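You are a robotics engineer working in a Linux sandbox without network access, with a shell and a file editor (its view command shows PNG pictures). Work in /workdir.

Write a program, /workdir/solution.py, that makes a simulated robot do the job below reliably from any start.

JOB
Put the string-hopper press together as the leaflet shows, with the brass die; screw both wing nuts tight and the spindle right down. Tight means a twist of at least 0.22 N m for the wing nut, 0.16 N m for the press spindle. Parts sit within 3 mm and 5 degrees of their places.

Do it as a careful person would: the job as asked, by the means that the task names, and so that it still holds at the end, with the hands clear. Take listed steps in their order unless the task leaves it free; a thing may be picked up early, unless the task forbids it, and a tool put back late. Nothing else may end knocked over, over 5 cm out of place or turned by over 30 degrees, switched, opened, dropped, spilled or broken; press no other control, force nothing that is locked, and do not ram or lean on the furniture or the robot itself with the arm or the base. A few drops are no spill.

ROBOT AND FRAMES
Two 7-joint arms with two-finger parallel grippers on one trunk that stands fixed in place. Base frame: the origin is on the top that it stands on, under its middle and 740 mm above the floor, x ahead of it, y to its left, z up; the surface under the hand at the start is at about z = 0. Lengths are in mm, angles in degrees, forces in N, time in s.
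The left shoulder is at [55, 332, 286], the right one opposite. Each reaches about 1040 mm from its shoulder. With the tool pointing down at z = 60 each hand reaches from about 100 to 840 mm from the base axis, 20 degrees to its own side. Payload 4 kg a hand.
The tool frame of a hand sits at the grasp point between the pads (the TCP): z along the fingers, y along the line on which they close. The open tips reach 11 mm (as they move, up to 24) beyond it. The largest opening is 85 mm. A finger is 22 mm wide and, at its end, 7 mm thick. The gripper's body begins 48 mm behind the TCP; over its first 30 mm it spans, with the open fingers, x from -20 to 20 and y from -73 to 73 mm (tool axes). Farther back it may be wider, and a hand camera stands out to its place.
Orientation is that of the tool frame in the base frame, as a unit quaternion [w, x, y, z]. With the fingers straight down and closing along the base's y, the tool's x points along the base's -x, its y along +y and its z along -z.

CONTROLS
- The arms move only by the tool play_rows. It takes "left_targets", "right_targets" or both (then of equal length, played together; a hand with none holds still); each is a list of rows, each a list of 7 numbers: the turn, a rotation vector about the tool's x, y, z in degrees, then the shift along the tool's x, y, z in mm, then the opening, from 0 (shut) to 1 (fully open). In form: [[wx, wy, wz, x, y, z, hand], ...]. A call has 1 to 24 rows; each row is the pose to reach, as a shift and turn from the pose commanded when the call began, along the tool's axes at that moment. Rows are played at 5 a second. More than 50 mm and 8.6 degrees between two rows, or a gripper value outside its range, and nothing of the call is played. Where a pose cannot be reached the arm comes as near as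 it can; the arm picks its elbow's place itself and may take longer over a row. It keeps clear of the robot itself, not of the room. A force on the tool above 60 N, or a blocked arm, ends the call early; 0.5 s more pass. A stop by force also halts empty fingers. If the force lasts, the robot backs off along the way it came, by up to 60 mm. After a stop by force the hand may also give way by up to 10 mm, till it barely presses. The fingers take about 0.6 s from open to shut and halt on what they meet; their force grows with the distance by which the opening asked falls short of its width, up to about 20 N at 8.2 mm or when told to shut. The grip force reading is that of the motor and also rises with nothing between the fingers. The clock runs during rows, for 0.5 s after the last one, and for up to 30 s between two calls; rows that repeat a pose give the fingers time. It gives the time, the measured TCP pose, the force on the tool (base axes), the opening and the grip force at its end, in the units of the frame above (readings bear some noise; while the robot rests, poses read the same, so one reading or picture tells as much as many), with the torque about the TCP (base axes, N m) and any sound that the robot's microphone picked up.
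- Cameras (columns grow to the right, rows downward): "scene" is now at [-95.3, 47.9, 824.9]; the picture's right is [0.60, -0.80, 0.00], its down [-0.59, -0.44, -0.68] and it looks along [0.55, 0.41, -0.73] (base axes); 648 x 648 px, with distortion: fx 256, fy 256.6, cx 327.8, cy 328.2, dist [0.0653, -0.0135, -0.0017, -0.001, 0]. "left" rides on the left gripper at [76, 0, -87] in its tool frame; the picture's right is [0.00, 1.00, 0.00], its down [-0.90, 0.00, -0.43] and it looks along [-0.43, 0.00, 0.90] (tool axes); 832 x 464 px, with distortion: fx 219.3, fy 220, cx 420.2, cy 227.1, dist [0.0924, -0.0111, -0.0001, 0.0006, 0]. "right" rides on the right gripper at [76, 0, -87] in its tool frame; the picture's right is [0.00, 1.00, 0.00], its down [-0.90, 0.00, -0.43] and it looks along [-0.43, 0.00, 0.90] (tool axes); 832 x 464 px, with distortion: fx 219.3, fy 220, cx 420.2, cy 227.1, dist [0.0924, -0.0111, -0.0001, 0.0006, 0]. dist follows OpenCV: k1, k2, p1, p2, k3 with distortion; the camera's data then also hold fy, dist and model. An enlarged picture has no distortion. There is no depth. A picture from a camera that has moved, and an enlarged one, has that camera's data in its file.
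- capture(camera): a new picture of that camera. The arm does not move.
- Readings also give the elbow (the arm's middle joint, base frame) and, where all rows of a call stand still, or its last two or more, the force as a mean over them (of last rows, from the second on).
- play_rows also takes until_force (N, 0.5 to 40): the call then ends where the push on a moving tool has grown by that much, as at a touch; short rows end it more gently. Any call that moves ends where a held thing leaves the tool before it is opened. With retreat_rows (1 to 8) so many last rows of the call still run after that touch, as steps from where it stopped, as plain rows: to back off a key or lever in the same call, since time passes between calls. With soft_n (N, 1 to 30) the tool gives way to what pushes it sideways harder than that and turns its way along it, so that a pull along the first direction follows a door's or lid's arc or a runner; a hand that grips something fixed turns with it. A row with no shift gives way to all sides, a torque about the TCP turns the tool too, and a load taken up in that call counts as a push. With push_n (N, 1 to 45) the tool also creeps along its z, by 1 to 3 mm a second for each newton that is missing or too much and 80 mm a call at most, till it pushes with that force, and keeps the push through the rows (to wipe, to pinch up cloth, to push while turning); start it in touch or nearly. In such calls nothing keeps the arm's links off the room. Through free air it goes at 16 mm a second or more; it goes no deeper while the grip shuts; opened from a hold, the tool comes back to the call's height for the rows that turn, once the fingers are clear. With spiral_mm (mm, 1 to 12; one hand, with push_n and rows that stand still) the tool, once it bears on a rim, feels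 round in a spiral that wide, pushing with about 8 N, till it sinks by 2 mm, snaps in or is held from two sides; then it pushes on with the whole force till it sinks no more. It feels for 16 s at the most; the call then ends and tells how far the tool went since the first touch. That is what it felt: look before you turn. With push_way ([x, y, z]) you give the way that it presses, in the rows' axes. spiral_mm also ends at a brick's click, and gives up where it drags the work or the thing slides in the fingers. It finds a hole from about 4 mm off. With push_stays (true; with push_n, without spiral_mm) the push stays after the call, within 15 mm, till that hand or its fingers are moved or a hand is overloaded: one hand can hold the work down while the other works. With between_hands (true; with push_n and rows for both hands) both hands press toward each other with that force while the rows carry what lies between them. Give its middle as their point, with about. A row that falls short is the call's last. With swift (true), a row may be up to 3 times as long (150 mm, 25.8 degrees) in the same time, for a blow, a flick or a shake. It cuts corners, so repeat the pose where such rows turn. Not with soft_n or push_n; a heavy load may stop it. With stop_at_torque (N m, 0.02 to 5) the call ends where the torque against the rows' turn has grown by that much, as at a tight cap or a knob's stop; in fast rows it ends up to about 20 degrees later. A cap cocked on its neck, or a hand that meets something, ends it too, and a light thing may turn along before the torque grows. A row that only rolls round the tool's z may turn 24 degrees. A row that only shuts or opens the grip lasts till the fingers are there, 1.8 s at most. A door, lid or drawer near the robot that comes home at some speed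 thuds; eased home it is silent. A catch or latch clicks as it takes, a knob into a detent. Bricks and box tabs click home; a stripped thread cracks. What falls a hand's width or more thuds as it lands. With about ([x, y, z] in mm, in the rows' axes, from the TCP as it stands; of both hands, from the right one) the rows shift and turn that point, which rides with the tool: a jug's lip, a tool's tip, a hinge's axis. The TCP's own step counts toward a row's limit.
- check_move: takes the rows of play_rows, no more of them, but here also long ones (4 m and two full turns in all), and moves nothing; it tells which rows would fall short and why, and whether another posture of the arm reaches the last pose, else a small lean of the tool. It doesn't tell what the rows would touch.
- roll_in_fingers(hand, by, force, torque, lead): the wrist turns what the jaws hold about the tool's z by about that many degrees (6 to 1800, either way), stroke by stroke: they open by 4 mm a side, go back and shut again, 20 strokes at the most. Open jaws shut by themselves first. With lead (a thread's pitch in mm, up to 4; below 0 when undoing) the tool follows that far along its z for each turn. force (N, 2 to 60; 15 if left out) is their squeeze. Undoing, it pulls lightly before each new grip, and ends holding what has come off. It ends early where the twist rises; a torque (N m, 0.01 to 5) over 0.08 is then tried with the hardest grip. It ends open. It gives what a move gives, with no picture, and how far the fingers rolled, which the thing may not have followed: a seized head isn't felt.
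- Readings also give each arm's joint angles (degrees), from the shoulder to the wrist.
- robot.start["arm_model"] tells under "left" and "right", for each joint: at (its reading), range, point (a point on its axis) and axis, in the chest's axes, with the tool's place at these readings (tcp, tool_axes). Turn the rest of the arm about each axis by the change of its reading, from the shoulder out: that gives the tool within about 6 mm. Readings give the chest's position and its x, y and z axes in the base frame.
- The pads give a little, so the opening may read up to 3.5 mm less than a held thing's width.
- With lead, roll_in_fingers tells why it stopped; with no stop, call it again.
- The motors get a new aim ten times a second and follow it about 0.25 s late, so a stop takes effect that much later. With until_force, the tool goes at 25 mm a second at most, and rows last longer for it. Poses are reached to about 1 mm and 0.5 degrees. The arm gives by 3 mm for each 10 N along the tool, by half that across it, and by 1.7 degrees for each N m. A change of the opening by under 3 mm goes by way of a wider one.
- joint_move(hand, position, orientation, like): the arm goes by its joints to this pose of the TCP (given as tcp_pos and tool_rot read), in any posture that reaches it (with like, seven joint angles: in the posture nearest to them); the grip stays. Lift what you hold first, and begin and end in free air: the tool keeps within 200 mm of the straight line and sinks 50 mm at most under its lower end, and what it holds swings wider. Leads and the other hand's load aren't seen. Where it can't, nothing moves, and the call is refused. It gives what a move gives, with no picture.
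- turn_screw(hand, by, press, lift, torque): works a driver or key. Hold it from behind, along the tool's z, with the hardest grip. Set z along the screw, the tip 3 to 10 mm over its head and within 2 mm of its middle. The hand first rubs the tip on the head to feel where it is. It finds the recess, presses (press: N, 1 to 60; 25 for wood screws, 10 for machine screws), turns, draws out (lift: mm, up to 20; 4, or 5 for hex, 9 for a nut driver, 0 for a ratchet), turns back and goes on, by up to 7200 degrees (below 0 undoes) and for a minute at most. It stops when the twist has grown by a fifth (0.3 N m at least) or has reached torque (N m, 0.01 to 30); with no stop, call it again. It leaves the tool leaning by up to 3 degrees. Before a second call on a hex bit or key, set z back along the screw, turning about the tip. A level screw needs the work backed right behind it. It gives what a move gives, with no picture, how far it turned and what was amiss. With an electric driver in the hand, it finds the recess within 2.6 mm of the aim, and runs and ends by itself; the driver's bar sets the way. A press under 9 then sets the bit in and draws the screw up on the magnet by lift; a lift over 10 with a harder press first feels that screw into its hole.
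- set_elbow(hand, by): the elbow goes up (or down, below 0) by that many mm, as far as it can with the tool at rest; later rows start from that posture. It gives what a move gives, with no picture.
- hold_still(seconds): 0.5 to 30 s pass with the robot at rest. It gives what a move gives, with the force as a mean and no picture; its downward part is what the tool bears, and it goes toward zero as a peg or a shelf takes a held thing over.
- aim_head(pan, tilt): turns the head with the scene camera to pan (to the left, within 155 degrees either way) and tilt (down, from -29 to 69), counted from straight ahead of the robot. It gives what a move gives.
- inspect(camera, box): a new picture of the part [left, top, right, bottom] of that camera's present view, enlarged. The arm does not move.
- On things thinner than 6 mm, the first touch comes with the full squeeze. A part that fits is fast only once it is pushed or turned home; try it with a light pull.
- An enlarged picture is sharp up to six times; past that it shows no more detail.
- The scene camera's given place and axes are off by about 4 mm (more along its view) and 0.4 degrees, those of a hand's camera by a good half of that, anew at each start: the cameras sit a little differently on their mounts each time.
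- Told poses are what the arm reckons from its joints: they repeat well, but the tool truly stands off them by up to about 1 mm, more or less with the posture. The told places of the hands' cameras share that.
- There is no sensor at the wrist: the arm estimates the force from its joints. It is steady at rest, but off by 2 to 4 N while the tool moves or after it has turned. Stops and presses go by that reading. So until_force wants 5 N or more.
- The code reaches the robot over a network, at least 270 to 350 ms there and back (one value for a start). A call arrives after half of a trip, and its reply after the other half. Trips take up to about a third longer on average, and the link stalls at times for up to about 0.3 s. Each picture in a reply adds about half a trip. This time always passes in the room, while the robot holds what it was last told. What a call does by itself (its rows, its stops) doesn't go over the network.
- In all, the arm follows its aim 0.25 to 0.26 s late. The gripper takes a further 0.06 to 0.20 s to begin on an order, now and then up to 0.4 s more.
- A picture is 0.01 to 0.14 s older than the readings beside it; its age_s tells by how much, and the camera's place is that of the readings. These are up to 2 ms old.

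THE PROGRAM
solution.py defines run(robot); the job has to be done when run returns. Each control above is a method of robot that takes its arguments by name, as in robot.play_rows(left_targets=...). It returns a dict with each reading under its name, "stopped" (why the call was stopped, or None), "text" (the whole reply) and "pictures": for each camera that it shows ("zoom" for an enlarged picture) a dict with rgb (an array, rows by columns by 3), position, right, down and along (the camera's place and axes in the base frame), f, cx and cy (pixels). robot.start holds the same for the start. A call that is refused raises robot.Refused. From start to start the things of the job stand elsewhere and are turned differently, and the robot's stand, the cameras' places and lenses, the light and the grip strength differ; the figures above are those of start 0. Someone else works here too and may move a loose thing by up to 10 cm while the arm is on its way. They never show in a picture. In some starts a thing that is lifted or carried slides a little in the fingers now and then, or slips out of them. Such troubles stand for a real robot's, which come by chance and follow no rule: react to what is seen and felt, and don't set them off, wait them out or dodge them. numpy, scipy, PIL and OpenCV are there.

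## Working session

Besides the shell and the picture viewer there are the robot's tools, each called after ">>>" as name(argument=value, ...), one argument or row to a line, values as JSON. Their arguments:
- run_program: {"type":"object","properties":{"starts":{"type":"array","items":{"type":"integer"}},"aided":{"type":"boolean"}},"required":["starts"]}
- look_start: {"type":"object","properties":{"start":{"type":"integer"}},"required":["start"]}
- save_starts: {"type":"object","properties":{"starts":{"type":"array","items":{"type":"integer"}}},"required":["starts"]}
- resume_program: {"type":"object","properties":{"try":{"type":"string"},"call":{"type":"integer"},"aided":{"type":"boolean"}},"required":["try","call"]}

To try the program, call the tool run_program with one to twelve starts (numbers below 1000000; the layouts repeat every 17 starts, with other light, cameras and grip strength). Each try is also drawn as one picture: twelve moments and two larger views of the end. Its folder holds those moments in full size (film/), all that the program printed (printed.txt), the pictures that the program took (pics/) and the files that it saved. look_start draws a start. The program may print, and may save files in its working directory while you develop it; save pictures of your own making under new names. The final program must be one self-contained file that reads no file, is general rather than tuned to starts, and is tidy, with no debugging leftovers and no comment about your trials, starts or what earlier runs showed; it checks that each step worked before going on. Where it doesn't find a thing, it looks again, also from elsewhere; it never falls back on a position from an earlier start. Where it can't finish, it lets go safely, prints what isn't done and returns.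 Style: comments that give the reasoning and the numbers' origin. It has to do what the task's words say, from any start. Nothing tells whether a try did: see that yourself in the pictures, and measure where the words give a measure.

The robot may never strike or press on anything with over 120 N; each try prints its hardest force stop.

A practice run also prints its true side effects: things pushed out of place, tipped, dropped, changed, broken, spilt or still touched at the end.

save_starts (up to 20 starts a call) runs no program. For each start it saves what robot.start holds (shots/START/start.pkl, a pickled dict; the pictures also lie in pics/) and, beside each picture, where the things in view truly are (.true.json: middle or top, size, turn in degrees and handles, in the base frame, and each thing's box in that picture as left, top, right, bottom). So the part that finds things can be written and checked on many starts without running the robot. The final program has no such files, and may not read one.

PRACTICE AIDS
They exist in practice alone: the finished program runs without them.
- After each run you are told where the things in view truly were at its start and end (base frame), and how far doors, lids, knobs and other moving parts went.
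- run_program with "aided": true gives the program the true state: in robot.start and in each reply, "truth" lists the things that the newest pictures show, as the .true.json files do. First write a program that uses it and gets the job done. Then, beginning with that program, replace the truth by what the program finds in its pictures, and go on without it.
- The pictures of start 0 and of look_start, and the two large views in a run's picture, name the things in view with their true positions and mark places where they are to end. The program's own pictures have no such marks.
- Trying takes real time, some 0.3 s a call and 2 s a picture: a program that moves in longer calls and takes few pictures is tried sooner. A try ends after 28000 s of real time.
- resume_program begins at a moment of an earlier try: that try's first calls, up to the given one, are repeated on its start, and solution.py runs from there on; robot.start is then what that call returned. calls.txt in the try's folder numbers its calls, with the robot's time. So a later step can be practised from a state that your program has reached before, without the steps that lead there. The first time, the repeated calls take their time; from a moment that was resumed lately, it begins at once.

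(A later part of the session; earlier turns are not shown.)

```bash
cd /workdir; cat src/j_plan.py src/k_job.py
```

```text
# ---------------------------------------------------------------------------------------------
# Planning: which arm, which grasp, which way through the air.
# ---------------------------------------------------------------------------------------------

HOVER, NEAR = 100.0, 45.0  # how far back from a grasp the hand stops to look
OVER_ENTRY = 25.0  # and how far above the press it holds a part to look
REGRASP = 5.0  # the cost of setting a part down to take it anew
CARRYING = 0.002  # that of each mm to or from the spot for this
CLOSE_SHAVE = 10.0  # that of a grasp with no air round the hand and half of the fingers' play
BLOCKED_VIEW = 8.0  # that of a pose on the press from which the part's place can't be seen
SAME_AGAIN = 1.0  # that of each earlier try at a pose: what went wrong once may do so again

Move = namedtuple("Move", "arm grasp start goal to_press")  # start and goal: poses of the tool


def effort(arm, poses):
    """About 1 for a tool that leans by 30 degrees; infinite for a pose out of reach."""
    lean = np.degrees(np.arccos(np.clip(-poses[..., 2, 2], -1, 1)))
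    one_finger_lower = np.abs(poses[..., 2, 1])
    return (np.maximum(arm.strain(poses), arm.strain(poses @ shift(z=-HOVER))) + arm.parked
            + np.where(lean < 95, lean / 40 + (lean / 60) ** 2, np.inf) + 4 * one_finger_lower)


def crampedness(pose, width, obstacles):
    """0 for a grasp with room to spare; infinite if the hand can't get there or away."""
    pose = shift(z=1.5) @ pose  # the pads may end that near above what the part stands on

    def blocked(play, margin):
        fingers, rest = np.split(hand_room(width + play), [4])
        beside = max(margin, 0)  # the fingers get their margin at their sides only
        return any(
            lift_needed(shift(z=up) @ pose @ shift(z=-back), boxes, obstacles, air, back < HOVER)
            for back in (0, 15, 30, 50, 75, HOVER)
            for boxes, up, air in ((fingers, 2 * beside, beside), (rest, 0, margin)))

    if blocked(0, 0) or blocked(FINGER_PLAY, 0):
        return np.inf if blocked(FINGER_PLAY / 2, -2) else CLOSE_SHAVE
    return next((cost for margin, cost in ((8, 0), (5, 0.6), (2, 1.2))
                 if not blocked(FINGER_PLAY, margin)), 2)


def easiest_chain(costs):
    """The cheapest way from the first station to the last, as pairs of hold and station, and its
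    cost. costs: for each hold, those of taking or leaving the part at each station."""
    from_hold = costs[:, -1]
    for _ in range(4):  # a nut on its head is set down three times, and once more if cornered
        from_station = REGRASP + (costs + from_hold[:, None]).min(0)
        from_station[[0, -1]] = np.inf, 0
        from_hold = (costs + from_station).min(1)
    chain, station = [], 0
    while not chain or 0 < from_station[station] < np.inf:
        hold = (costs[:, station] + from_hold).argmin()
        chain += [(hold, station), (hold, station := (costs[hold] + from_station).argmin())]
    return chain, (costs[:, 0] + from_hold).min()


class Planner:
    def __init__(self, arms, room):
        self.arms, self.room, self.stand = arms, room, room.things[0]
        self.tried = []  # the poses to which the tool has been sent for the present part

    def stroke_start(self, arm, part, height):
        """A screw's pose from which half a turn keeps the wrist in the middle of its range."""
        axis = place_of(self.stand.pose @ part.seat)
        return shift(*axis + height * Z) @ turn(z=heading(axis - arm.shoulder) + 90)

    def screwing_arm(self, part):
        return min(self.arms, key=lambda arm: effort(
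            arm, self.stroke_start(arm, part, 0) @ part.grasps[0].pose) + arm.parked)

    def obstacles(self, part):
        return np.vstack([self.room.obstacles(part), self.room.columns])

    def opening(self, part, pose, width):
        """How wide the fingers may be as they come to a grasp or leave it."""
        tight = crampedness(pose, width, self.obstacles(part)) >= CLOSE_SHAVE
        return width + (FINGER_PLAY / 2 if tight else FINGER_PLAY)

    def view_is_blocked(self, part, grasp, pose):
        """Whether the camera can't see the part's place as it hovers over the pose: from right
        above, bridge and fingers cover it; or a nut is within 15 mm of the line of sight."""
        entry = apply(self.stand.pose @ part.seat, part.entry * Z)
        eye = apply(pose @ grasp.pose, HAND_CAMERA) + (entry[2] + OVER_ENTRY - pose[2, 3]) * Z
        if part.shape is BRIDGE:
            return length((eye - entry)[:2]) < 40
        nuts = [inverse(other.pose) for other in self.room.things
                if other.mounted and other.shape is NUT]
        return any(NUT.hides(apply(into, [entry]), apply(into, eye), 15)[0] for into in nuts)

    def stations(self, part, obstacles):
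        """Where the part is, where it could be set down, and its place on the press; each with
        all the poses that come to the same."""
        spots = [spot for arm in self.arms for spot in self.room.free_spots(part, arm.shoulder)]
        ways = [pose @ BOTH_SIDES for rest in part.steady_rests for pose in HEADINGS @ rest]
        if not part.shape.period:
            ways[:len(HEADINGS)] = [part.rests[0] @ part.symmetries]
        taken, outline = KDTree(obstacles[:, :2]), spread_out(part.shape.points, 60)
        on_table = [spot @ way for spot in spots for way in ways
                    if taken.query(apply(spot @ way[0], outline)[:, :2])[0].min() > 10]
        turns = HEADINGS if part.pitch else part.symmetries
        on_press = [self.stand.pose @ part.seat @ shift(z=height) @ turns
                    for height in sorted({part.loose, part.guided})]
        return [part.pose @ part.symmetries, *on_table, np.vstack(on_press)]

    def next_move(self, part, held=None, more_grasps=()):
        """The first of the moves that take the part onto the press most easily. There are several
        if it has to be set down and taken anew. held: the arm and the grasp that have it now."""
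        holds = [held] if held else []
        holds += itertools.product(self.arms, [*part.grasps, *more_grasps])
        obstacles = self.obstacles(part)
        stations = self.stations(part, obstacles)
        poses, ends = np.vstack(stations), np.cumsum([0, *map(len, stations)])
        costs = np.array([self.rough_costs(part, *hold, poses, ends[-2]) for hold in holds])
        tested = np.zeros(costs.shape, int)
        if held:
            costs[:, :ends[1]], costs[0, 0], tested[0, 0] = np.inf, 0, 2
        # The slow tests, for room and then by asking the robot, are made only on the best so far.
        while True:
            chain, total = easiest_chain(np.minimum.reduceat(costs, ends[:-1], axis=1))
            if total == np.inf and not held and not more_grasps:
                return self.next_move(part, more_grasps=makeshift_grasps(part))
            if total == np.inf:
                raise NoWay("the hands find no way to move it")
            links = [(hold, ends[k] + costs[hold, ends[k]:ends[k + 1]].argmin())
                     for hold, k in chain]
            link = min(links[-1:] + links, key=tested.__getitem__)
            arm, grasp = holds[link[0]]
            tool = poses[link[1]] @ grasp.pose
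            if tested[link] == 2:
                arm, grasp = holds[links[0][0]]
                return Move(arm, grasp, *(poses[i] @ grasp.pose for _, i in links[:2]),
                            links[1][1] >= ends[-2])
            if tested[link] == 0:
                costs[link] += crampedness(tool, grasp.width, obstacles)
                costs[link] += SAME_AGAIN * sum(within(old, tool, 15, 20) for old in self.tried)
                if link[1] >= ends[-2] and self.view_is_blocked(part, grasp, poses[link[1]]):
                    costs[link] += BLOCKED_VIEW
            elif arm.refuses(tool):
                costs[link] = np.inf
            tested[link] += 1

    @staticmethod
    def rough_costs(part, arm, grasp, poses, first_on_press):
        """The cost of holding the part like this in each pose, with only the table in the way."""
        tools = poses @ grasp.pose
        lowest = (tools[:, 2, :3] @ np.vstack(corners_of(hand_room(grasp.width))).T).min(1)
        costs = np.where(lowest + tools[:, 2, 3] < -3, np.inf, effort(arm, tools) + grasp.cost / 2)
        costs += CARRYING * length(place_of(poses) - place_of(part.pose))
        on_press = slice(first_on_press, None)
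        if grasp.cost == MAKESHIFT:  # it is set down as nearly as can be the way that it lay
            level = poses[:, 2, :3] @ part.pose[2, :3]
            nearest = level[len(part.symmetries):first_on_press].max(initial=0)
            costs[level < nearest - 0.01] = np.inf
            costs[1:len(part.symmetries)] = costs[on_press] = np.inf
        elif part.shape is NUT:
            # A nut gets half a turn before it is let go, so the tool has to be on its axis and
            # the wrist wound back.
            wound_back = np.abs(arm.postures(tools[on_press])[:, 5] + 90) < 8
            on_axis = any(within(way, grasp.pose, 5, 12) for way in HEADINGS @ part.grasps[0].pose)
            costs[on_press] += np.where(wound_back & on_axis, 0, np.inf)
        else:
            # A part let go early has to slide in by itself; a finger under it would tip it.
            early = poses[on_press, 2, 3] > poses[first_on_press, 2, 3] + 1
            costs[on_press] += np.where(early, 1.5 if abs(grasp.pose[2, 1]) < 0.5 else np.inf, 0)
        return costs

    def ways(self, arm, goal, held, grasp):
        """Lists of poses that lead up, across and down to the goal, the lowest and straightest
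        first. What is held is carried low and over the table, in case it slips."""
        obstacles, bodies = self.room.obstacles(held), [(np.eye(4), hand_room(arm.width))]
        if held:
            bodies.append((inverse(grasp.pose), held.shape.box))

        def lift(pose, margin, floor=0):
            return max(max(lift_needed(pose @ frame, boxes, obstacles, margin),
                           floor - apply(pose @ frame, corners_of(boxes))[..., 2].min())
                       for frame, boxes in bodies)

        def way_by(via, floor):
            legs = [straight] if via is None else [arm.between(start, via), arm.between(via, goal)]
            poses = np.vstack(legs)
            out = poses[:, :2, 3] - arm.shoulder[:2]
            # This far from its column, the hand may turn freely even with the bridge in it.
            poses[:, :2, 3] += unit(out) * np.maximum(180 - length(out), 0)[:, None]
            poses[:, 2, 3] = min(start[2, 3], goal[2, 3])
            lifts = np.array([lift(pose, 18, floor) for pose in poses])  # over half a step of air
            rising, falling = np.maximum.accumulate(lifts), np.maximum.accumulate(lifts[::-1])[::-1]
            # Each height is reached a step early and kept a step longer, so that no corner is cut.
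            poses[:, 2, 3] += np.minimum([*rising[1:], rising[-1]], [falling[0], *falling[:-1]])
            return np.array([start, *poses, goal])

        def risk(way):
            """How far the part would fall, summed along the way. It would roll some 30 mm, and
            the floor is 740 further down. Of ways that are alike in this, an easy one is best."""
            places = place_of(way)
            over_edge = 1 / (1 + np.exp(self.room.on_table(places) / 30))
            falls = places[:, 2] + 740 * over_edge + 20 * arm.strain(way)
            return length(np.diff(places, axis=0)).clip(1) @ (falls[1:] + falls[:-1])

        # Lower than the press's ring, the hand may have to back out from under something first.
        backs = [shift(z=4) @ arm.pose @ shift(z=-back) for back in np.linspace(0, HOVER, 6)]
        free = (pose for pose in backs if lift(pose, -2) <= 0)
        start = next(free, arm.pose) if arm.pose[2, 3] < 90 else arm.pose
        straight = arm.between(start, goal)
        detours = [shift(*150 * way[:3, 0]) @ straight[len(straight) // 2] for way in HEADINGS[::4]]
        for floor in (35 if held else 100, 160, 280):
            ways = (way_by(via, floor) for via in (None, *detours))
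            yield from sorted(ways, key=risk) if held else ways


# ---------------------------------------------------------------------------------------------
# The job.
# ---------------------------------------------------------------------------------------------

SAFE_HEIGHT = 360.0  # of the TCP: as high as the hands start, and well above the leaflets
PARK_HEIGHT = 420.0
TOUCH = 6.0  # N; the force reading is off by up to 4
# N m. The torque reading drifts by up to 0.3 as the wrist turns, so less can't be felt, and that
# much comes on top of the 0.22 that the job asks. From about 1 on, the whole press would turn.
SNUG, TIGHT = 0.4, 0.6
SEEN_TOO_HIGH = 4.5  # pictures tell a height within 3 mm; a part caught on a rim is 6 or more up


class Job:
    def __init__(self, robot, things):
        self.robot, self.things, self.stand = robot, things, things[0]
        self.arms = [Arm(robot, "left"), Arm(robot, "right")]
        self.cameras = {arm: HandCamera(arm) for arm in self.arms}
        self.stand.pose = self.spot_stand()
        self.arms.sort(key=lambda arm: length(arm.shoulder - place_of(self.stand.pose)))
        self.room = Room(things, [arm.shoulder for arm in self.arms])
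        self.planner = Planner(self.arms, self.room)
        self.arm = self.arms[0]  # one arm works at a time, if it can the one nearer to the stand
        self.held = self.grasp = self.picked_at = None

    @property
    def camera(self):
        return self.cameras[self.arm]

    def park(self, arm):
        """The far arm is out of the way straight ahead; the near one turns to its outer side."""
        aside = 80 * np.sign(arm.shoulder[1]) if arm is self.arms[0] else 0
        arm.cross_over(arm.over(arm.shoulder + apply(turn(z=aside), X), PARK_HEIGHT))
        arm.parked = True

    def change_to(self, arm):
        """Parks the working arm and brings this one over the press."""
        if arm is not self.arm:
            self.fly(self.arm.over(place_of(self.arm.pose), SAFE_HEIGHT))
            self.park(self.arm)
            self.arm, arm.parked = arm, False
            for pose in self.viewpoints(self.stand, 150, SAFE_HEIGHT, 180):
                arm.cross_over(pose)
                self.camera.measure_mount()
                if self.camera.measured:
                    break

    # Looking.

    def spot_stand(self):
        """Roughly where the stand is, by its colour. An arm may hide it, so all three cameras
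        look, and if need be again with the head and both arms turned to other sides."""
        pictures, ahead = self.robot.start["pictures"], self.robot.start["head pan, tilt"][0]
        pose, score = None, 0.5  # reddish wood and the leaflet's drawings come up to that
        for pan in (None, *sorted((0, 45, -45, 90, -90), key=lambda pan: abs(pan - ahead))):
            if pan is not None:
< truncated lines 267-362 >
...poses[i], coloured_middle(shape))
                  for i in distinct(shape, poses, shape.radius))
        points = (p for p in points if not self.room.screens(view.eye, p, min(shape.radius, 40)))
        return any(self.recognise(thing, point) for point in itertools.islice(points, patches))

    def look_at(self, thing):
        """Whether the thing is about where it is taken to be, or has sunk from there into place."""
        self.arm.settle()
        poses, seat = [thing.pose], self.stand.pose @ thing.seat
        if thing is not self.stand and length((place_of(thing.pose) - place_of(seat))[:2]) < 25:
            poses += [seat @ shift(z=height) @ turned for height in sorted({0, thing.loose})
                      for turned in HEADINGS[:12 if thing.pitch else 1]]
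        thing.found = self.recognise(thing, apply(poses[-1], coloured_middle(thing.shape)), poses)
        return thing.found

    def search(self, thing, misses):
        """Looks for a thing from here, from round its last place, from round the stand, and then
        with the other hand's camera. Since a view may mislead, each miss starts from a new one."""
        known, arms = thing.pose is not None, sorted(self.arms, key=lambda arm: arm.parked)
        for arm in arms[:1] if self.held else arms:
            self.change_to(arm)
            poses = [*self.viewpoints(self.stand, 280, 300, 0),
                     *self.viewpoints(self.stand, 200, SAFE_HEIGHT)]
            if known:
                poses[:0] = None, *self.viewpoints(thing, 130, 250 + thing.pose[2, 3] / 2, 180)
            first = max(misses - 1, 0) % len(poses)
            for pose in poses[first:] + poses[:first]:
                with suppress(NoWay):
                    if pose is not None:
                        self.fly(pose)
                        self.arm.grip(0 if self.held else FULLY_OPEN)
                    if (known and self.look_at(thing)) or self.scan(thing, self.camera.wide()):
                        return
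        raise Lost(f"the {thing.name} is nowhere to be seen")

    def measure_stand(self, point, radius):
        """Puts the stand's pose right, most exactly at this point of it, by a look at so many mm
        round that point."""
        shape, others = self.room.shape_and_others(self.stand)
        if self.held:
            others.append((self.held.shape, self.arm.pose @ inverse(self.grasp.pose)))
        middle = apply(self.stand.pose, point)
        # It stands upright, but seems to lean by as much as the camera's told axes are off.
        fit = refitted(shape, self.stand.pose, self.camera.close_up(middle, radius),
                       [0.8, 0.8, 0.5, 0.3, 0.3, 0.4], [4, 4, 0.5, 0.3, 0.3, 3],
                       others, shift(*middle))
        if fit.match < self.stand.least_match:
            self.stand.found = False
            raise Trouble("the stand is not where it was")
        upright = turn(z=heading(fit.pose[:, 0]))
        self.room.place(self.stand, shift(*apply(fit.pose, point)) @ upright @ shift(*-point))

    def measure_grasp(self):
        """Finds how the held part sits between the fingers, where it may have slid and swung."""
        shape, pose = self.held.shape, self.arm.pose @ inverse(self.grasp.pose)
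        view = self.camera.close_up(apply(pose, shape.points), 5)
        pads = self.arm.pose @ shift(z=tips_ahead(self.grasp.width) - 7)
        fit = refitted(shape, pose, view, [0.4, 0.3, 0.4, 0.7, 1, 0.7], [3, 0.5, 3, 2, 10, 2],
                       frame=pads)
        if fit.match < self.held.least_match - 0.1 and fit.seen > 0.4:
            raise Trouble("it has shifted in the fingers")
        self.grasp = self.grasp._replace(pose=inverse(fit.pose) @ self.arm.pose)

    def height_on_press(self, part):
        """How far above its seat the part is seen to stand; infinite if beside it or askew."""
        pose = inverse(self.stand.pose @ part.seat) @ part.pose
        slack = 15 if part.turned else 5  # mm and degrees; what is on its thread can only seem off
        aside, askew = length(apply(pose, part.shape.middle)[:2]), angle_between(pose[:3, 2], Z)
        return pose[2, 3] if max(aside, askew, -pose[2, 3]) < slack else np.inf

    # Handling.

    def fly(self, goal):
        """Takes the hand through the air to the goal."""
        self.arm.raise_elbow()
        for way in self.planner.ways(self.arm, goal, self.held, self.grasp):
            if self.arm.can_follow(way):
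                return self.arm.travel(way, mm=30 if self.held else 40)
        raise NoWay("the arm finds no way there")

    def fly_before(self, pose, stop):
        """Flies to a stop before a planned pose, which is not planned again if there is no way."""
        try:
            self.fly(stop)
        except NoWay:
            self.arm.refused.append(pose)
            raise
        self.planner.tried.append(pose)

    def pick(self, part, grasp, pose):
        """Comes to the pose in two steps, each after a new look, and closes the fingers."""
        self.fly_before(pose, pose @ shift(z=-HOVER))
        for back, how in ((NEAR, {"mm": 20}), (0, {"mm": 5, "until_force": 2 * TOUCH})):
            # The same grasp comes every 15 degrees round a round part, so one is within 7.5.
            same = self.look_at(part) and [new for new in part.pose @ part.symmetries @ grasp.pose
                                           if within(new, pose, 8, 7.6)]
            if not same:
                raise Trouble("it is not where it was")
            pose = same[0]
            self.arm.go([pose @ shift(z=-back - NEAR), pose @ shift(z=-back)],
                        opening=self.planner.opening(part, pose, grasp.width), **how)
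        self.arm.grip(0)
        self.held, self.grasp = part, grasp._replace(pose=inverse(part.pose) @ self.arm.pose)
        part.found, self.picked_at = False, pose
        if grasp.cost == MAKESHIFT and self.arm.width > 3.5:  # a wing, the thinnest spot, has 3.9
            self.grasp = self.grasp._replace(width=self.arm.width)
        if not self.still_holding():
            self.let_go()
            raise Trouble("the fingers did not close on it")

    def still_holding(self):
        return abs(self.arm.width - self.grasp.width) < 3

    def let_go(self):
        part, self.held = self.held, None
        part.pose = self.arm.pose @ inverse(self.grasp.pose)
        width = max(self.grasp.width, self.arm.width)
        self.arm.grip(self.planner.opening(part, self.arm.pose, width))
        self.arm.go([self.arm.pose @ shift(z=-NEAR)], mm=15)

    def lower(self, pose):
        """Goes down toward the pose until the held part touches."""
        stopped = self.arm.move([pose], mm=2.5, until_force=TOUCH)
        if not self.still_holding():
            raise Trouble(stopped or "it slipped out")

    def put(self, part):
        """Takes the held part to the press, or to the table if this grasp doesn't get it there."""
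        move = self.planner.next_move(part, (self.arm, self.grasp))
        if move.to_press:
            self.insert(part, inverse(self.stand.pose) @ move.goal @ inverse(self.grasp.pose))
        else:
            self.set_down(move.goal)

    def set_down(self, pose):
        self.fly_before(pose, shift(z=NEAR) @ pose)  # a part that has slid touches down early
        self.lower(shift(z=-6) @ pose)
        self.let_go()

    def insert(self, part, goal):
        """Leads the held part to the goal, a pose in the stand's frame."""
        end = goal[2, 3] - part.seat[2, 3]

        def tool_at(height):
            return self.stand.pose @ shift(z=height - end) @ goal @ self.grasp.pose

        def held_up():  # by more than the error of the heights, and with much of its way to go
            return self.arm.pose[2, 3] > tool_at(end + max(3, (part.entry - end) / 4))[2, 3]

        # The part and its place are seen from the same pose, so that errors of the camera cancel.
        self.fly_before(tool_at(end), tool_at(part.entry + OVER_ENTRY))
        self.arm.settle()
        self.measure_grasp()
        self.measure_stand(apply(part.seat, part.entry * Z), part.shape.radius + 25)
        self.arm.go_exactly(tool_at(part.entry + 4))
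        self.lower(tool_at(end if end > part.loose + 1 else end - 4))
        if held_up() and part.shape is not NUT:  # a nut hardly sinks onto its stud
            self.arm.feel_down()
        if held_up():
            raise Trouble("it met something on its way in")
        if part.shape is NUT:
            self.start_thread(part)
        self.let_go()

    # Screwing.

    def stroke(self, part, grasp, angle, torque=SNUG, degrees=8):
        """Turns the part in the fingers clockwise and follows its thread down. Returns how far,
        and whether the torque was reached."""
        start = self.arm.aim
        axis = place_of(start @ inverse(grasp.pose))
        poses = [turned_about(axis, shift(z=-part.pitch * a / 360) @ turn(z=-a), start)
                 for a in np.linspace(0, angle, 2 + int(angle / degrees))[1:]]
        stopped = self.arm.move(poses, degrees=degrees, stop_at_torque=torque)
        if stopped and "torque" not in stopped:
            raise Trouble(stopped)
        return (heading(start[:, 0]) - heading(self.arm.pose[:, 0]) + 90) % 360 - 90, bool(stopped)

    def start_thread(self, nut):
        """Gives the held nut half a turn and tries with a light pull whether it has caught."""
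        turned, _ = self.stroke(nut, self.grasp, 180)
        if not self.arm.move([shift(z=6) @ self.arm.aim], mm=1, until_force=TOUCH):
            raise Trouble("its thread did not catch")
        nut.turned = turned

    def screw_down(self, part):
        """Turns a part that stands on its thread, half a turn to each grip, until it is tight."""
        grasp, opening, clear = part.grasps[0], 54.0, shift(z=24)  # free of wings and of the handle

        def reckoned_height():
            return max(0, part.loose - part.pitch * part.turned / 360)

        def seen_height():
            self.arm.settle()
            self.measure_stand(apply(part.seat, part.entry * Z), 70)
            return self.height_on_press(part) if self.look_at(part) else np.inf

        def tool_at(angle):
            start = self.planner.stroke_start(self.arm, part, reckoned_height())
            return start @ turn(z=-angle) @ grasp.pose

        at, snug = 180, False
        self.change_to(self.planner.screwing_arm(part))
        self.fly(shift(z=NEAR) @ tool_at(at))
        self.arm.grip(opening)
        if seen_height() > part.loose + SEEN_TOO_HIGH:
            raise Trouble("it does not stand on its thread")
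        angle = heading(tool_at(0)[:, 0]) - heading(part.pose[:, 0])
        for _ in range(50):  # it takes about 13 full strokes
            back = 45 if snug else 12
            angle = (angle + back) % 180 - back  # the part is the same after half a turn
            self.arm.go([*(clear @ tool_at(a) for a in np.linspace(at, angle, 3)), tool_at(angle)],
                        mm=15, degrees=12)
            self.arm.grip(0)
            if self.arm.width < grasp.width - 3:
                raise Trouble("the fingers did not close on it")
            # The fresh grip after a stroke that ended snug tries, slowly, for the full torque.
            turned, stopped = (self.stroke(part, grasp, 50, TIGHT, 3) if snug
                               else self.stroke(part, grasp, max(180 - angle, 30)))
            at = angle = angle + turned
            part.turned += turned
            self.arm.grip(opening)
            if snug and stopped:
                break
            snug = stopped
        else:
            raise Lost(f"the {part.name} does not get tight")
        self.arm.go([shift(z=NEAR) @ self.arm.pose], mm=15)
        part.pose = tool_at(angle) @ inverse(grasp.pose) @ shift(z=-reckoned_height())
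        # It is down if it has had the turns that this takes, or else is seen to be.
        if reckoned_height() > 2 and seen_height() > 2.5:
            raise Trouble("it is stuck before it is down")

    # The whole.

    def mount(self, part):
        """Does what is next for the part as things stand, over and over, until it is in place."""
        misses, self.planner.tried = 0, []
        for _ in range(30):  # two rounds if all goes well, up to six more for each fall
            try:
                for thing in (self.stand, part):
                    if not thing.found and thing is not self.held:
                        self.search(thing, misses)
                if not self.held and self.height_on_press(part) < part.loose + SEEN_TOO_HIGH:
                    if part.pitch:
                        self.screw_down(part)
                    part.mounted, part.seat = True, inverse(self.stand.pose) @ part.pose
                    return
                if not self.held:
                    move = self.planner.next_move(part)
                    if move.arm.parked:
                        self.change_to(move.arm)
                        continue
                    self.pick(part, move.grasp, move.start)
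                    misses = 0
                if misses < 3:
                    self.put(part)
                else:
                    self.set_down(self.picked_at)
            except (Trouble, self.robot.Refused) as trouble:
                print(f"{part.name}: {trouble}; trying again")
                misses, part.found = misses + 1, False
                if not isinstance(trouble, NoWay):
                    self.recover()
        raise Lost(f"the {part.name} would not go into its place")

    def recover(self):
        """Takes note of a part that has fallen, and gets the hand off whatever it has met."""
        self.arm.settle()
        if self.held and not self.still_holding():
            x, y, _ = place_of(self.arm.pose)
            self.held.pose, self.held = shift(x, y) @ self.held.rests[0], None
        if not self.held and self.arm.opening == 0:
            self.arm.grip(self.arm.width + FINGER_PLAY)
        away = shift(z=15) @ self.arm.pose if self.held else self.arm.pose @ shift(z=-30)
        with suppress(Trouble):
            self.arm.go([away], mm=10)

    def finish(self):
        """Leaves nothing in the hand, and the hand clear of everything."""
        if self.held:
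            self.set_down(self.picked_at)
        self.fly(self.arm.over(place_of(self.arm.pose), SAFE_HEIGHT))


def run(robot):
    things, job = things_in_order(), None
    try:
        job = Job(robot, things)
        job.survey()
        for part in things[1:]:
            job.mount(part)
    except (Trouble, Lost, robot.Refused) as reason:
        print(f"Stopped: {reason}")
    try:
        if job:
            job.finish()
    except (Trouble, robot.Refused) as reason:
        print(f"The hand could not be taken clear: {reason}")
    undone = [part.name for part in things[1:] if not part.mounted]
    print("Not done: " + ", ".join(undone) if undone else "The press is put together and tight.")
```

```bash
cd /workdir; sed -n 50,160p src/k_job.py
```

```text
    def spot_stand(self):
        """Roughly where the stand is, by its colour. An arm may hide it, so all three cameras
        look, and if need be again with the head and both arms turned to other sides."""
        pictures, ahead = self.robot.start["pictures"], self.robot.start["head pan, tilt"][0]
        pose, score = None, 0.5  # reddish wood and the leaflet's drawings come up to that
        for pan in (None, *sorted((0, 45, -45, 90, -90), key=lambda pan: abs(pan - ahead))):
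            if pan is not None:
                self.robot.aim_head(pan=pan, tilt=55)
                for arm in sorted(self.arms, key=lambda arm: -pan * arm.shoulder[1]):  # outer first
                    arm.cross_over(arm.over(arm.shoulder + 330 * turn(z=pan)[:3, 0], PARK_HEIGHT))
                pictures = {name: self.robot.capture(camera=name)["pictures"][name]
                            for name in ("scene", "left", "right")}
            views = [camera.view_of(pictures[arm.side]) for arm, camera in self.cameras.items()]
            for view in (View(pictures["scene"], told_camera(pictures["scene"])), *views):
                poses, scores = guesses(STAND, np.eye(4), view, (0, 0), 1000)
                if len(scores) and scores[0] > score:
                    pose, score = poses[0], scores[0]
            if score > 0.65:  # in plain view it scores about 0.8
                break
        if pose is None:
            raise Lost("the stand is nowhere to be seen")
        return pose

    def viewpoints(self, thing, radius, height, first=45):
        """Four poses round the thing; the angle of the first counts from its far side."""
        middle = place_of(thing.pose)
        angles = heading(middle - self.arm.shoulder) + first + np.arange(0, 360, 90)
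        return [self.arm.over(middle + apply(turn(z=a), radius * X), height) for a in angles]

    def survey(self):
        """Gets the other arm out of the way and looks at the table from all round the stand."""
        self.park(self.arms[1])
        for pose in self.viewpoints(self.stand, 230, SAFE_HEIGHT):
            self.arm.cross_over(pose)
            self.camera.measure_mount()
            views = []
            for aside in (shift(y=50), shift(-50), shift()):  # both ways, so that every edge shifts
                self.arm.go([pose @ aside], leeway=60)
                self.arm.settle()
                views.append(self.camera.wide())
            self.room.cloud = np.vstack([self.room.cloud, edge_points(views[2], views[:2])])
            for thing in self.things:
                if not thing.found:
                    self.scan(thing, views[2])
        self.room.sift_cloud()
        if self.room.is_low_round(self.arm.shoulder):
            self.arm.flattest = FLAT_ARM

    def recognise(self, thing, point, expected=()):
        """Whether an enlarged picture shows the thing near the point, in one of the expected
        poses or at rest; if so, its pose is noted."""
        shape, others = self.room.shape_and_others(thing)
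        view = self.camera.close_up(point, length(shape.points - coloured_middle(shape)).max() + 15)

        def at_rest(kind, rest):
            covers = [other for other in others if kind is shape or other[0] is not kind]
            return [fit for fit in sightings(kind, rest, view, point, covers)
                    if fit.seen > MOSTLY_SEEN]

        def plausible(fit):  # not sunk into the table, not the other nut, not the wrong way round
            twins = [apply(pose, shape.middle) for other, pose in others if other is shape]
            return (shape.foot(fit.pose) > -6
                    and all(length(apply(fit.pose, shape.middle) - twin) > 15 for twin in twins)
                    and not (shape is BRIDGE and lacks_boss(fit.pose, view, others)))

        # Most credit goes to its having stayed, less to its place on the press or its usual rest,
        # and least to its having fallen over or leaning.
        fits = [fitted(shape, pose, view, [1.5, 1.5, 2, 1, 1, 5], others) for pose in expected]
        fits = [credited(fit, 1.3) for fit in fits if fit.seen > 0.2]
        if thing.found:
            stayed = fitted(shape, thing.pose, view, [1, 1, 0.7, 0.7, 0.7, 1.5], others)
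            fits.append(credited(stayed, 1.8, 0.1))
        rival = max((fit.match - 0.1 for kind in LOOK_ALIKES.get(shape, ())
                     for fit in at_rest(kind, np.eye(4))), default=0)
        levels = self.room.levels(thing, point)
        for level, rest in itertools.product(levels, thing.possible_rests()):
            fits += [credited(fit, 1.35 if rest is thing.rests[0] else 1.15)
                     for fit in at_rest(shape, shift(z=level) @ rest) if fit.match > rival]
        fits = list(filter(plausible, fits))
        if not fits:
            return False
        best = best_proven(fits)
        for _ in range(2):
            doubt = 0.3 if shape.foot(best.pose) > 60 else 0.15  # on the press it may sit on a rim
            if -doubt < best.match - thing.least_match < 0.15 or best.pose[2, 2] < -0.9:
                leaning = leaning_sightings(shape, best.pose, thing.rests[0], view, others)
                leaning = [credited(fit, 1.1) for fit in leaning if plausible(fit)]
                best = best_proven([best, *leaning])
        least_proof = 4 * shape.radius * (thing.least_match - CHANCE_MATCH)  # of half its outline
        if best.match < thing.least_match or best.proof < least_proof:
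            return False
        self.room.place(thing, best.pose)
        return True

    def scan(self, thing, view):
        """Whether one of the likeliest patches of colour in the view turns out to be the thing.
        One that has gone missing may have fallen over, and is sought harder."""
        shape, others = self.room.shape_and_others(thing)
        rests, patches = (thing.rests[:2], 5) if thing.missing else (thing.rests[:1], 3)
        poses, scores = map(np.concatenate, zip(*(
            guesses(shape, rest, view, place_of(self.stand.pose), 500, others) for rest in rests)))
        poses = poses[np.argsort(-scores)[:np.sum(scores > 0.3)]]
        points = (apply(poses[i], coloured_middle(shape))
                  for i in distinct(shape, poses, shape.radius))
        points = (p for p in points if not self.room.screens(view.eye, p, min(shape.radius, 40)))
        return any(self.recognise(thing, point) for point in itertools.islice(points, patches))

    def look_at(self, thing):
        """Whether the thing is about where it is taken to be, or has sunk from there into place."""
        self.arm.settle()
        poses, seat = [thing.pose], self.stand.pose @ thing.seat
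```

```bash
cd /workdir; cat src/f_arm.py src/i_room.py
```

```text
# ---------------------------------------------------------------------------------------------
# One arm: what it can reach, and its moves.
# ---------------------------------------------------------------------------------------------

UPPER_ARM, FOREARM, WRIST_TO_TCP = 420.8, 314.3, 310.0  # from the joints in the arm model
# How far the upper arm may lean and still clear a leaflet's top: beside its column, farther off.
STEEP_ARM, FLAT_ARM = 60.0, 85.0
FULLY_OPEN = 85.0
ROWS_A_CALL = 24


class Trouble(Exception):
    """A step did not go as it should; the text says how."""


class NoWay(Trouble):
    """The arm does not get there, and has stayed in free air."""


class Lost(Exception):
    """The job can't be finished; the text says why."""


def stepped(start, poses, mm, degrees):
    """The way from start through the poses, cut into steps no longer than mm and degrees."""
    steps = []
    for a, b in zip([start, *poses], poses):
        way, rotation = place_of(inverse(a) @ b), turn_of(inverse(a) @ b)
        count = max(1, int(np.ceil(max(length(way) / mm, length(rotation) / degrees) - 0.02)))
        steps += [a @ shift(*way * share) @ turn(*rotation * share)
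                  for share in np.arange(1, count + 1) / count]
    return steps


def as_rows(start, poses, opening):
    rows = [np.zeros(7)]
    for move in inverse(start) @ np.array(poses):
        rotation = turn_of(move)
        if length(rotation - rows[-1][:3]) > 180:  # past half a turn, go on round the same way
            rotation -= 360 * unit(rotation)
        rows.append(np.hstack([rotation, place_of(move), np.clip(opening / FULLY_OPEN, 0, 1)]))
    return np.array(rows[1:]).tolist()


class Arm:
    def __init__(self, robot, side):
        self.robot, self.side = robot, side
        joints = np.array(robot.start["arm_model"][side]["point"]) + robot.start["chest position"]
        self.shoulder = np.array([*joints[0, :2], joints[1, 2]])
        self.note(robot.start)
        # Rows count from the commanded pose, off which a grip may pull the tool.
        self.aim, self.opening = self.pose, FULLY_OPEN
        self.flattest, self.parked, self.refused = STEEP_ARM, False, []

    def note(self, reply):
        def reading(name):
            return np.array(reply[f"{self.side}_{name}"], float)

        self.pose = shift(*reading("tcp_pos"))
        self.pose[:3, :3] = Rotation.from_quat(np.roll(reading("tool_rot"), -1)).as_matrix()
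        self.width, self.elbow = float(reading("width")), reading("elbow")
        self.joints = reading("joint angles")
        self.joints[::2] *= 1 if self.side == "left" else -1  # the right arm counts these backwards

    def postures(self, poses):
        """For each pose, with the elbow straight up: the arm's heading, the bends of shoulder and
        elbow, and the wrist's roll, bend and roll."""
        wrist = place_of(poses) - WRIST_TO_TCP * poses[..., :3, 2] - self.shoulder
        span, bearing = length(wrist), np.arctan2(wrist[..., 1], wrist[..., 0])
        elbow = np.arccos(np.clip((span ** 2 - UPPER_ARM ** 2 - FOREARM ** 2)
                                  / (2 * UPPER_ARM * FOREARM), -1, 1))
        shoulder = np.arccos(wrist[..., 2] / span) - np.arctan2(
            FOREARM * np.sin(elbow), UPPER_ARM + FOREARM * np.cos(elbow))
        out = np.stack([np.cos(bearing), np.sin(bearing), 0 * bearing], -1)
        slope = (shoulder + elbow)[..., None]
        forearm = np.stack([out * np.cos(slope) - Z * np.sin(slope), np.cross(Z, out),
                            out * np.sin(slope) + Z * np.cos(slope)], -2)
        m = forearm @ poses[..., :3, :3]
        bent = np.where(m[..., 0, 2] < -0.5 * np.abs(m[..., 1, 2]), -1, 1)  # rather than roll > 115
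        return np.degrees(np.stack([
            bearing, shoulder, elbow, np.arctan2(bent * m[..., 1, 2], bent * m[..., 0, 2]),
            bent * np.arccos(np.clip(m[..., 2, 2], -1, 1)),
            np.arctan2(-bent * m[..., 2, 1], bent * m[..., 2, 0])], -1))

    def pose_in(self, posture):
        bearing, shoulder, elbow, roll, bend, tool_roll = posture
        return (shift(*self.shoulder) @ turn(z=bearing) @ turn(y=shoulder) @ shift(z=UPPER_ARM)
                @ turn(y=elbow) @ shift(z=FOREARM) @ turn(z=roll) @ turn(y=bend)
                @ turn(z=tool_roll + 180) @ shift(z=WRIST_TO_TCP))

    def strain(self, poses):
        """0 for a pose that comes easy, a few units near a joint's end, infinite out of reach."""
        angles = self.postures(poses)
        # Some degrees inside the joints' ranges. The last roll gets all the way round, since the
        # arm swings its elbow aside when that joint nears its end.
        spare = np.minimum(angles - [-150, -60, 14, -160, -60, -185],
                           [150, self.flattest, 142, 160, 112, 185] - angles)
        near_ends = np.sum(np.clip(1 - spare / [20, 20, 10, 30, 15, 150], 0, 1) ** 2, -1)
        straight_wrist = np.clip(1 - angles[..., 4] / 25, 0, 1)  # where its two rolls race
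        return np.where(spare.min(-1) < 0, np.inf, near_ends + 2 * straight_wrist)

    def over(self, point, height):
        """An easy upright pose, as nearly over the point as the arm gets at that height."""
        out = np.asarray(point)[:2] - self.shoulder[:2]
        return (shift(*self.shoulder[:2], height) @ turn(z=np.clip(heading(out), -90, 90))
                @ shift(np.clip(length(out), 260, 560)) @ turn(x=180))

    def between(self, start, goal):
        """Poses from start to goal with each joint turning evenly, so that none meets its end."""
        a, b = self.postures(np.array([start, goal]))
        if abs(a[5]) > 120:
            a[5] = self.joints[6] + wrapped(a[5] - self.joints[6])
        poses = np.array([self.pose_in(a + (b - a) * share) for share in np.linspace(0, 1, 9)])
        moves = inverse(poses[:-1]) @ poses[1:]
        count = int(8 * np.max([length(place_of(moves)) / 30, length(turn_of(moves)) / 7.5]))
        return np.array([self.pose_in(a + (b - a) * s) for s in np.linspace(0, 1, count + 2)])

    def can_follow(self, poses):
        """Asks the robot whether it would get through these poses from where it is."""
        some = np.linspace(0, len(poses) - 1, min(len(poses), ROWS_A_CALL))
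        rows = as_rows(self.aim, [poses[int(i)] for i in some], self.opening)
        return "fall short" not in self.robot.check_move(**{self.side + "_targets": rows})["text"]

    def refuses(self, pose):
        """Whether the robot has said, now or before, that this arm can't come down to the pose.
        It is not asked about a parked arm, in whose way the other may just be."""
        if any(within(known, pose, 10, 5) for known in self.refused):
            return True
        above = shift(z=max(0, 150 - pose[2, 3])) @ pose
        if self.parked or self.can_follow([*self.between(self.pose, above), pose]):
            return False
        self.refused.append(pose)
        return True

    def move(self, poses, mm=40.0, degrees=8.0, opening=None, **stops):
        """Goes through the poses at so many mm and degrees a row (the robot takes up to 50 and
        8.6). Returns why it stopped, if it did."""
        self.opening = self.opening if opening is None else opening
        steps = stepped(self.aim, poses, mm, degrees)
        for some in np.array_split(steps, -(-len(steps) // ROWS_A_CALL)):
            rows = as_rows(self.aim, some, self.opening)
            reply = self.robot.play_rows(**{self.side + "_targets": rows}, **stops)
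            self.note(reply)
            self.aim = self.pose if reply["stopped"] else some[-1]
            if reply["stopped"]:
                return reply["stopped"]
        return None

    def go(self, poses, leeway=4, **how):
        """A move in free air that has to get to its end, within so many mm and degrees."""
        stopped = self.move(poses, **how)
        self.aim = self.pose
        if stopped or not within(poses[-1], self.pose, leeway, leeway):
            raise Trouble(stopped or "the arm fell short of its pose")

    def travel(self, poses, mm):
        """A long move, in stages after each of which the elbow is seen to."""
        steps = stepped(self.aim, poses, mm, 8)
        for stage in np.array_split(steps, -(-len(steps) // 8)):
            start, shoulder = self.pose, self.joints[1]
            self.go(stage, mm=mm)
            self.raise_elbow()
            if self.joints[1] > max(shoulder, self.flattest) + 2:
                self.go([*stage[::-1], start], mm=mm)
                raise NoWay("the elbow would come too low")

    def cross_over(self, goal):
        """Goes from one pose above everything to another, and opens the hand fully."""
        self.go(self.between(self.pose, goal), leeway=60, opening=FULLY_OPEN)
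        self.raise_elbow()
        self.settle()

    def raise_elbow(self):
        """The elbow drifts aside as the tool turns; there it costs reach and nears the room."""
        top = self.shoulder[2] + UPPER_ARM * np.cos(np.radians(self.postures(self.pose)[1]))
        if top - self.elbow[2] > 15:
            self.note(self.robot.set_elbow(hand=self.side, by=float(top - self.elbow[2])))

    def grip(self, opening):
        self.move([self.aim], opening=opening)  # such a row lasts till the fingers are there

    def settle(self):
        self.note(self.robot.hold_still(seconds=0.5))

    def feel_down(self):
        """Presses the held part down lightly and feels round with it for its opening."""
        self.move([self.aim] * 2, push_n=8, spiral_mm=6, push_way=(-self.aim[2, :3]).tolist())

    def go_exactly(self, pose):
        """Poses are reached to about a millimetre; a move by what is missing takes most of it up.
        The parts fit each other with 0.6 mm of play."""
        for _ in range(3):
            self.go([pose, pose, pose], mm=15)
            if length((place_of(pose) - place_of(self.pose))[:2]) < 0.35:
                break


# ---------------------------------------------------------------------------------------------
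# The room: what is in the way.
# ---------------------------------------------------------------------------------------------


def edge_points(view, others):
    """Where the view's edges are in space, from their shift in views taken a little aside."""
    grey, *other_greys = (each.tones().mean(2) for each in (view, *others))
    slopes = (np.int16(125 * cv2.Sobel(grey, -1, *order)) for order in ((1, 0), (0, 1)))
    edges = cv2.Canny(*slopes, 800 * FAINT_EDGE, 1400 * FAINT_EDGE, L2gradient=True)
    pixels = np.float32(np.argwhere(edges & view.usable)[:, ::-1])
    pixels = pixels[view.rays(pixels)[:, 2] < -0.45]  # flatter rays pass beyond the table
    rays = view.rays(pixels) / -view.rays(pixels)[:, 2:]
    patch = np.float32([*itertools.product((-2, 0, 2), repeat=2),
                        *itertools.product((-1, 1), repeat=2)])

    def pattern(image, middles):
        values = sampled(image, np.float32(middles) + patch[:, None])
        return values - values.mean(0)

    mine = pattern(grey, pixels)
    nearness = np.linspace(1 / 3000, 1 / 140, 100)  # under a pixel from one depth to the next
    misfit, in_sight = np.zeros((2, len(nearness), len(pixels)), np.float32)
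    for other, other_grey in zip(others, other_greys):
        for k, near in enumerate(nearness):
            there = other.pixels(view.eye + rays / near)
            theirs, shown = pattern(other_grey, there), sampled(other.usable, there) == 255
            difference = np.sum((mine - theirs) ** 2, 0) / np.sum(mine ** 2 + theirs ** 2, 0)
            misfit[k] += np.where(shown, difference, 0.1) / len(others)
            in_sight[k] += shown
    best, each = misfit[1:-1].argmin(0) + 1, np.arange(len(pixels))
    before, least, after = (misfit[best + step, each] for step in (-1, 0, 1))
    rival = np.where(np.abs(np.arange(len(nearness))[:, None] - best) > 3, misfit, 9).min(0)
    sure = (in_sight[best, each] == len(others)) & (least < 0.1) & (rival > 2 * least + 0.02)
    best = best + 0.5 * (before - after) / np.maximum(before + after - 2 * least, 1e-6)
    return (view.eye + rays / np.interp(best, range(len(nearness)), nearness)[:, None])[sure]


def in_crowd(points, crowd, count, mm):
    """Whether each point has so many of the crowd that near; false matches come alone."""
    return KDTree(crowd).query(points, count)[0][:, -1] < mm


def lift_needed(pose, boxes, obstacles, margin=0.0, may_pass_under=False):
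    """By how much boxes at this pose would have to rise to be clear above the table and the
    obstacles: rows of x, y, z, a margin of their own, and how far they reach down."""
    corners = np.vstack(apply(pose, corners_of(boxes)))
    low, high = corners.min(0), corners.max(0) + [0, 0, np.inf]
    beyond = np.maximum(low - obstacles[:, :3], obstacles[:, :3] - high).max(1)
    near = obstacles[beyond < obstacles[:, 3] + margin]
    points = apply(inverse(pose), near[:, :3])
    enter, leave = crossings(points, boxes, pose[2, :3], near[:, 3] + margin)
    met = (enter < leave) & ((leave > -near[:, 4:]) | (not may_pass_under))
    return np.max(-enter[met], initial=max(0.0, margin - 1.5 - low[2]))


def as_obstacles(points, margin, depth=0.0):
    return np.column_stack([points, *np.broadcast_arrays(margin, depth, points[:, 0])[:2]])


def hand_room(width):
    """The hand's boxes, with some air round all but the pads."""
    boxes = hand_boxes(width)
    boxes[2:] += [[-2.5], [2.5]]
    return boxes


class Room:
    """The things of the job by their shapes, all else by points on it."""

    def __init__(self, things, shoulders):
        self.things, self.shoulders = things, np.array(shoulders)
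        self.cloud = np.zeros((0, 3))  # all points that were seen
        self.clutter = np.zeros((0, 3))  # those that stand for things to keep clear of
        self.table = None  # the borders of a piece of the plane that surely is table
        # The arms stand on columns, which no hand gets over.
        rings = np.vstack(self.shoulders[:, None] + along_circle(52, 200, 8)[:, :3])
        self.columns = as_obstacles(rings, 0, 500)

    def screens(self, eye, point, radius):
        """Whether what the eye sees toward a thing at the point is really much nearer, as are the
        leaflet's small drawings of the parts. False matches put up to 30 points in the way."""
        ray = point - eye
        share = (self.cloud - eye) @ ray / (ray @ ray)
        aside = length(self.cloud - eye - share[:, None] * ray)
        return np.sum((aside < 0.7 * radius * share) & (share < 0.7)) > 50

    def sift_cloud(self):
        """Picks the points to keep clear of. Where things stand round about, there is table."""
        points = self.cloud[self.cloud[:, 2] > 12]  # lower ones may be print or shadows
        points = points[length(points[:, None, :2] - self.shoulders[:, :2]).min(1) > 75]
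        points = points[in_crowd(points, points, 6, 10)]
        points = points[in_crowd(points, points, 16, 40) | (points[:, 2] < 70)]  # high means big
        points = points[np.argsort(-points[:, 2])]  # of each patch of 5 mm, the highest is kept
        self.clutter = points[np.unique(points[:, :2] // 5, axis=0, return_index=True)[1]]
        near = self.clutter[length(self.clutter - place_of(self.things[0].pose)) < 500]
        standing = [self.columns[:, :3], near[in_crowd(near, near, 20, 20)]]
        for thing in self.things:
            if thing.found:
                self.place(thing, thing.pose)
                standing.append(apply(thing.pose, thing.shape.points))
        self.table = ConvexHull(np.vstack(standing)[:, :2]).equations

    def on_table(self, points):
        """How far each point is inside the borders of what surely is table."""
        return -(points[:, :2] @ self.table[:, :2].T + self.table[:, 2]).max(1)

    def is_low_round(self, shoulder):
        """Whether nothing near the shoulder stands as high as a level upper arm's underside."""
        tall = self.clutter[self.clutter[:, 2] > 210]
        return np.sum(length(tall - shoulder) < 250) < 10

    def levels(self, thing, point):
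        """The heights at which the thing may rest near the point: on the table, on the stand's
        plate or, if it has gone missing, across its seat or on the flat top of something else."""
        yield 0
        if thing.shape is not STAND and length((point - place_of(self.things[0].pose))[:2]) < 130:
            yield PLATE_TOP
            if thing.missing and thing.entry < 15:  # the other parts' seats are deep inside
                yield thing.seat[2, 3] + 3
        tops = self.clutter[length((self.clutter - point)[:, :2]) < 50, 2]
        if thing.missing and len(tops) > 30 and np.ptp(np.percentile(tops, [40, 80])) < 8:
            yield np.median(tops)

    def place(self, thing, pose):
        """Notes where a thing is. Its shape takes the place of the points on it and of strays."""
        thing.pose, thing.found = pose, True
        gaps = thing.shape.distance(apply(inverse(pose), self.clutter))
        stray = (gaps <= 60) & ~in_crowd(self.clutter, self.clutter[gaps > 14], 10, 20)
        self.clutter = self.clutter[(gaps > 14) & ~stray]
        for part in self.things:
            if part.mounted:
                part.pose = self.things[0].pose @ part.seat

    def shape_and_others(self, thing):
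        """What to look for, and the shapes and poses of what may cover it."""
        bridged = thing.shape is STAND and any(p.mounted and p.shape is BRIDGE for p in self.things)
        others = [(other.shape, other.pose) for other in self.things
                  if other.found and other is not thing and not (bridged and other.shape is BRIDGE)]
        return STAND_AND_BRIDGE if bridged else thing.shape, others

    def obstacles(self, but):
        # High points are on sheets that show few of them, and are given a wider berth.
        rows = [as_obstacles(self.clutter, 3 + self.clutter[:, 2] / 15, self.clutter[:, 2])]
        for thing in self.things:
            if thing.pose is not None and thing is not but:
                margin = 0.3 if thing.mounted or thing.shape is STAND else 2.0
                rows.append(as_obstacles(apply(thing.pose, thing.shape.points), margin))
        return np.vstack(rows)

    def free_spots(self, thing, shoulder):
        """A few places on the table that are roomy and handy for that shoulder's arm."""
        line = np.arange(-360, 361, 20)
        spots = np.stack(np.meshgrid(line, line), -1).reshape(-1, 2) + self.things[0].pose[:2, 3]
        spots = spots[np.abs(length(spots - shoulder[:2]) - 450) < 160]  # for an upright tool
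        taken = KDTree(np.vstack([self.obstacles(thing), self.columns])[:, :2])
        free = (np.minimum(taken.query(spots)[0], 2 * self.on_table(spots))
                - min(thing.shape.radius, 45))
        worth = np.minimum(free, 60) - length(spots - thing.pose[:2, 3]) / 10
        best_first = [shift(*spots[i]) for i in np.argsort(-worth) if free[i] > 5]
        poses = np.reshape(best_first, (-1, 4, 4))
        return poses[list(itertools.islice(distinct(thing.shape, poses, 90), 4))]
```

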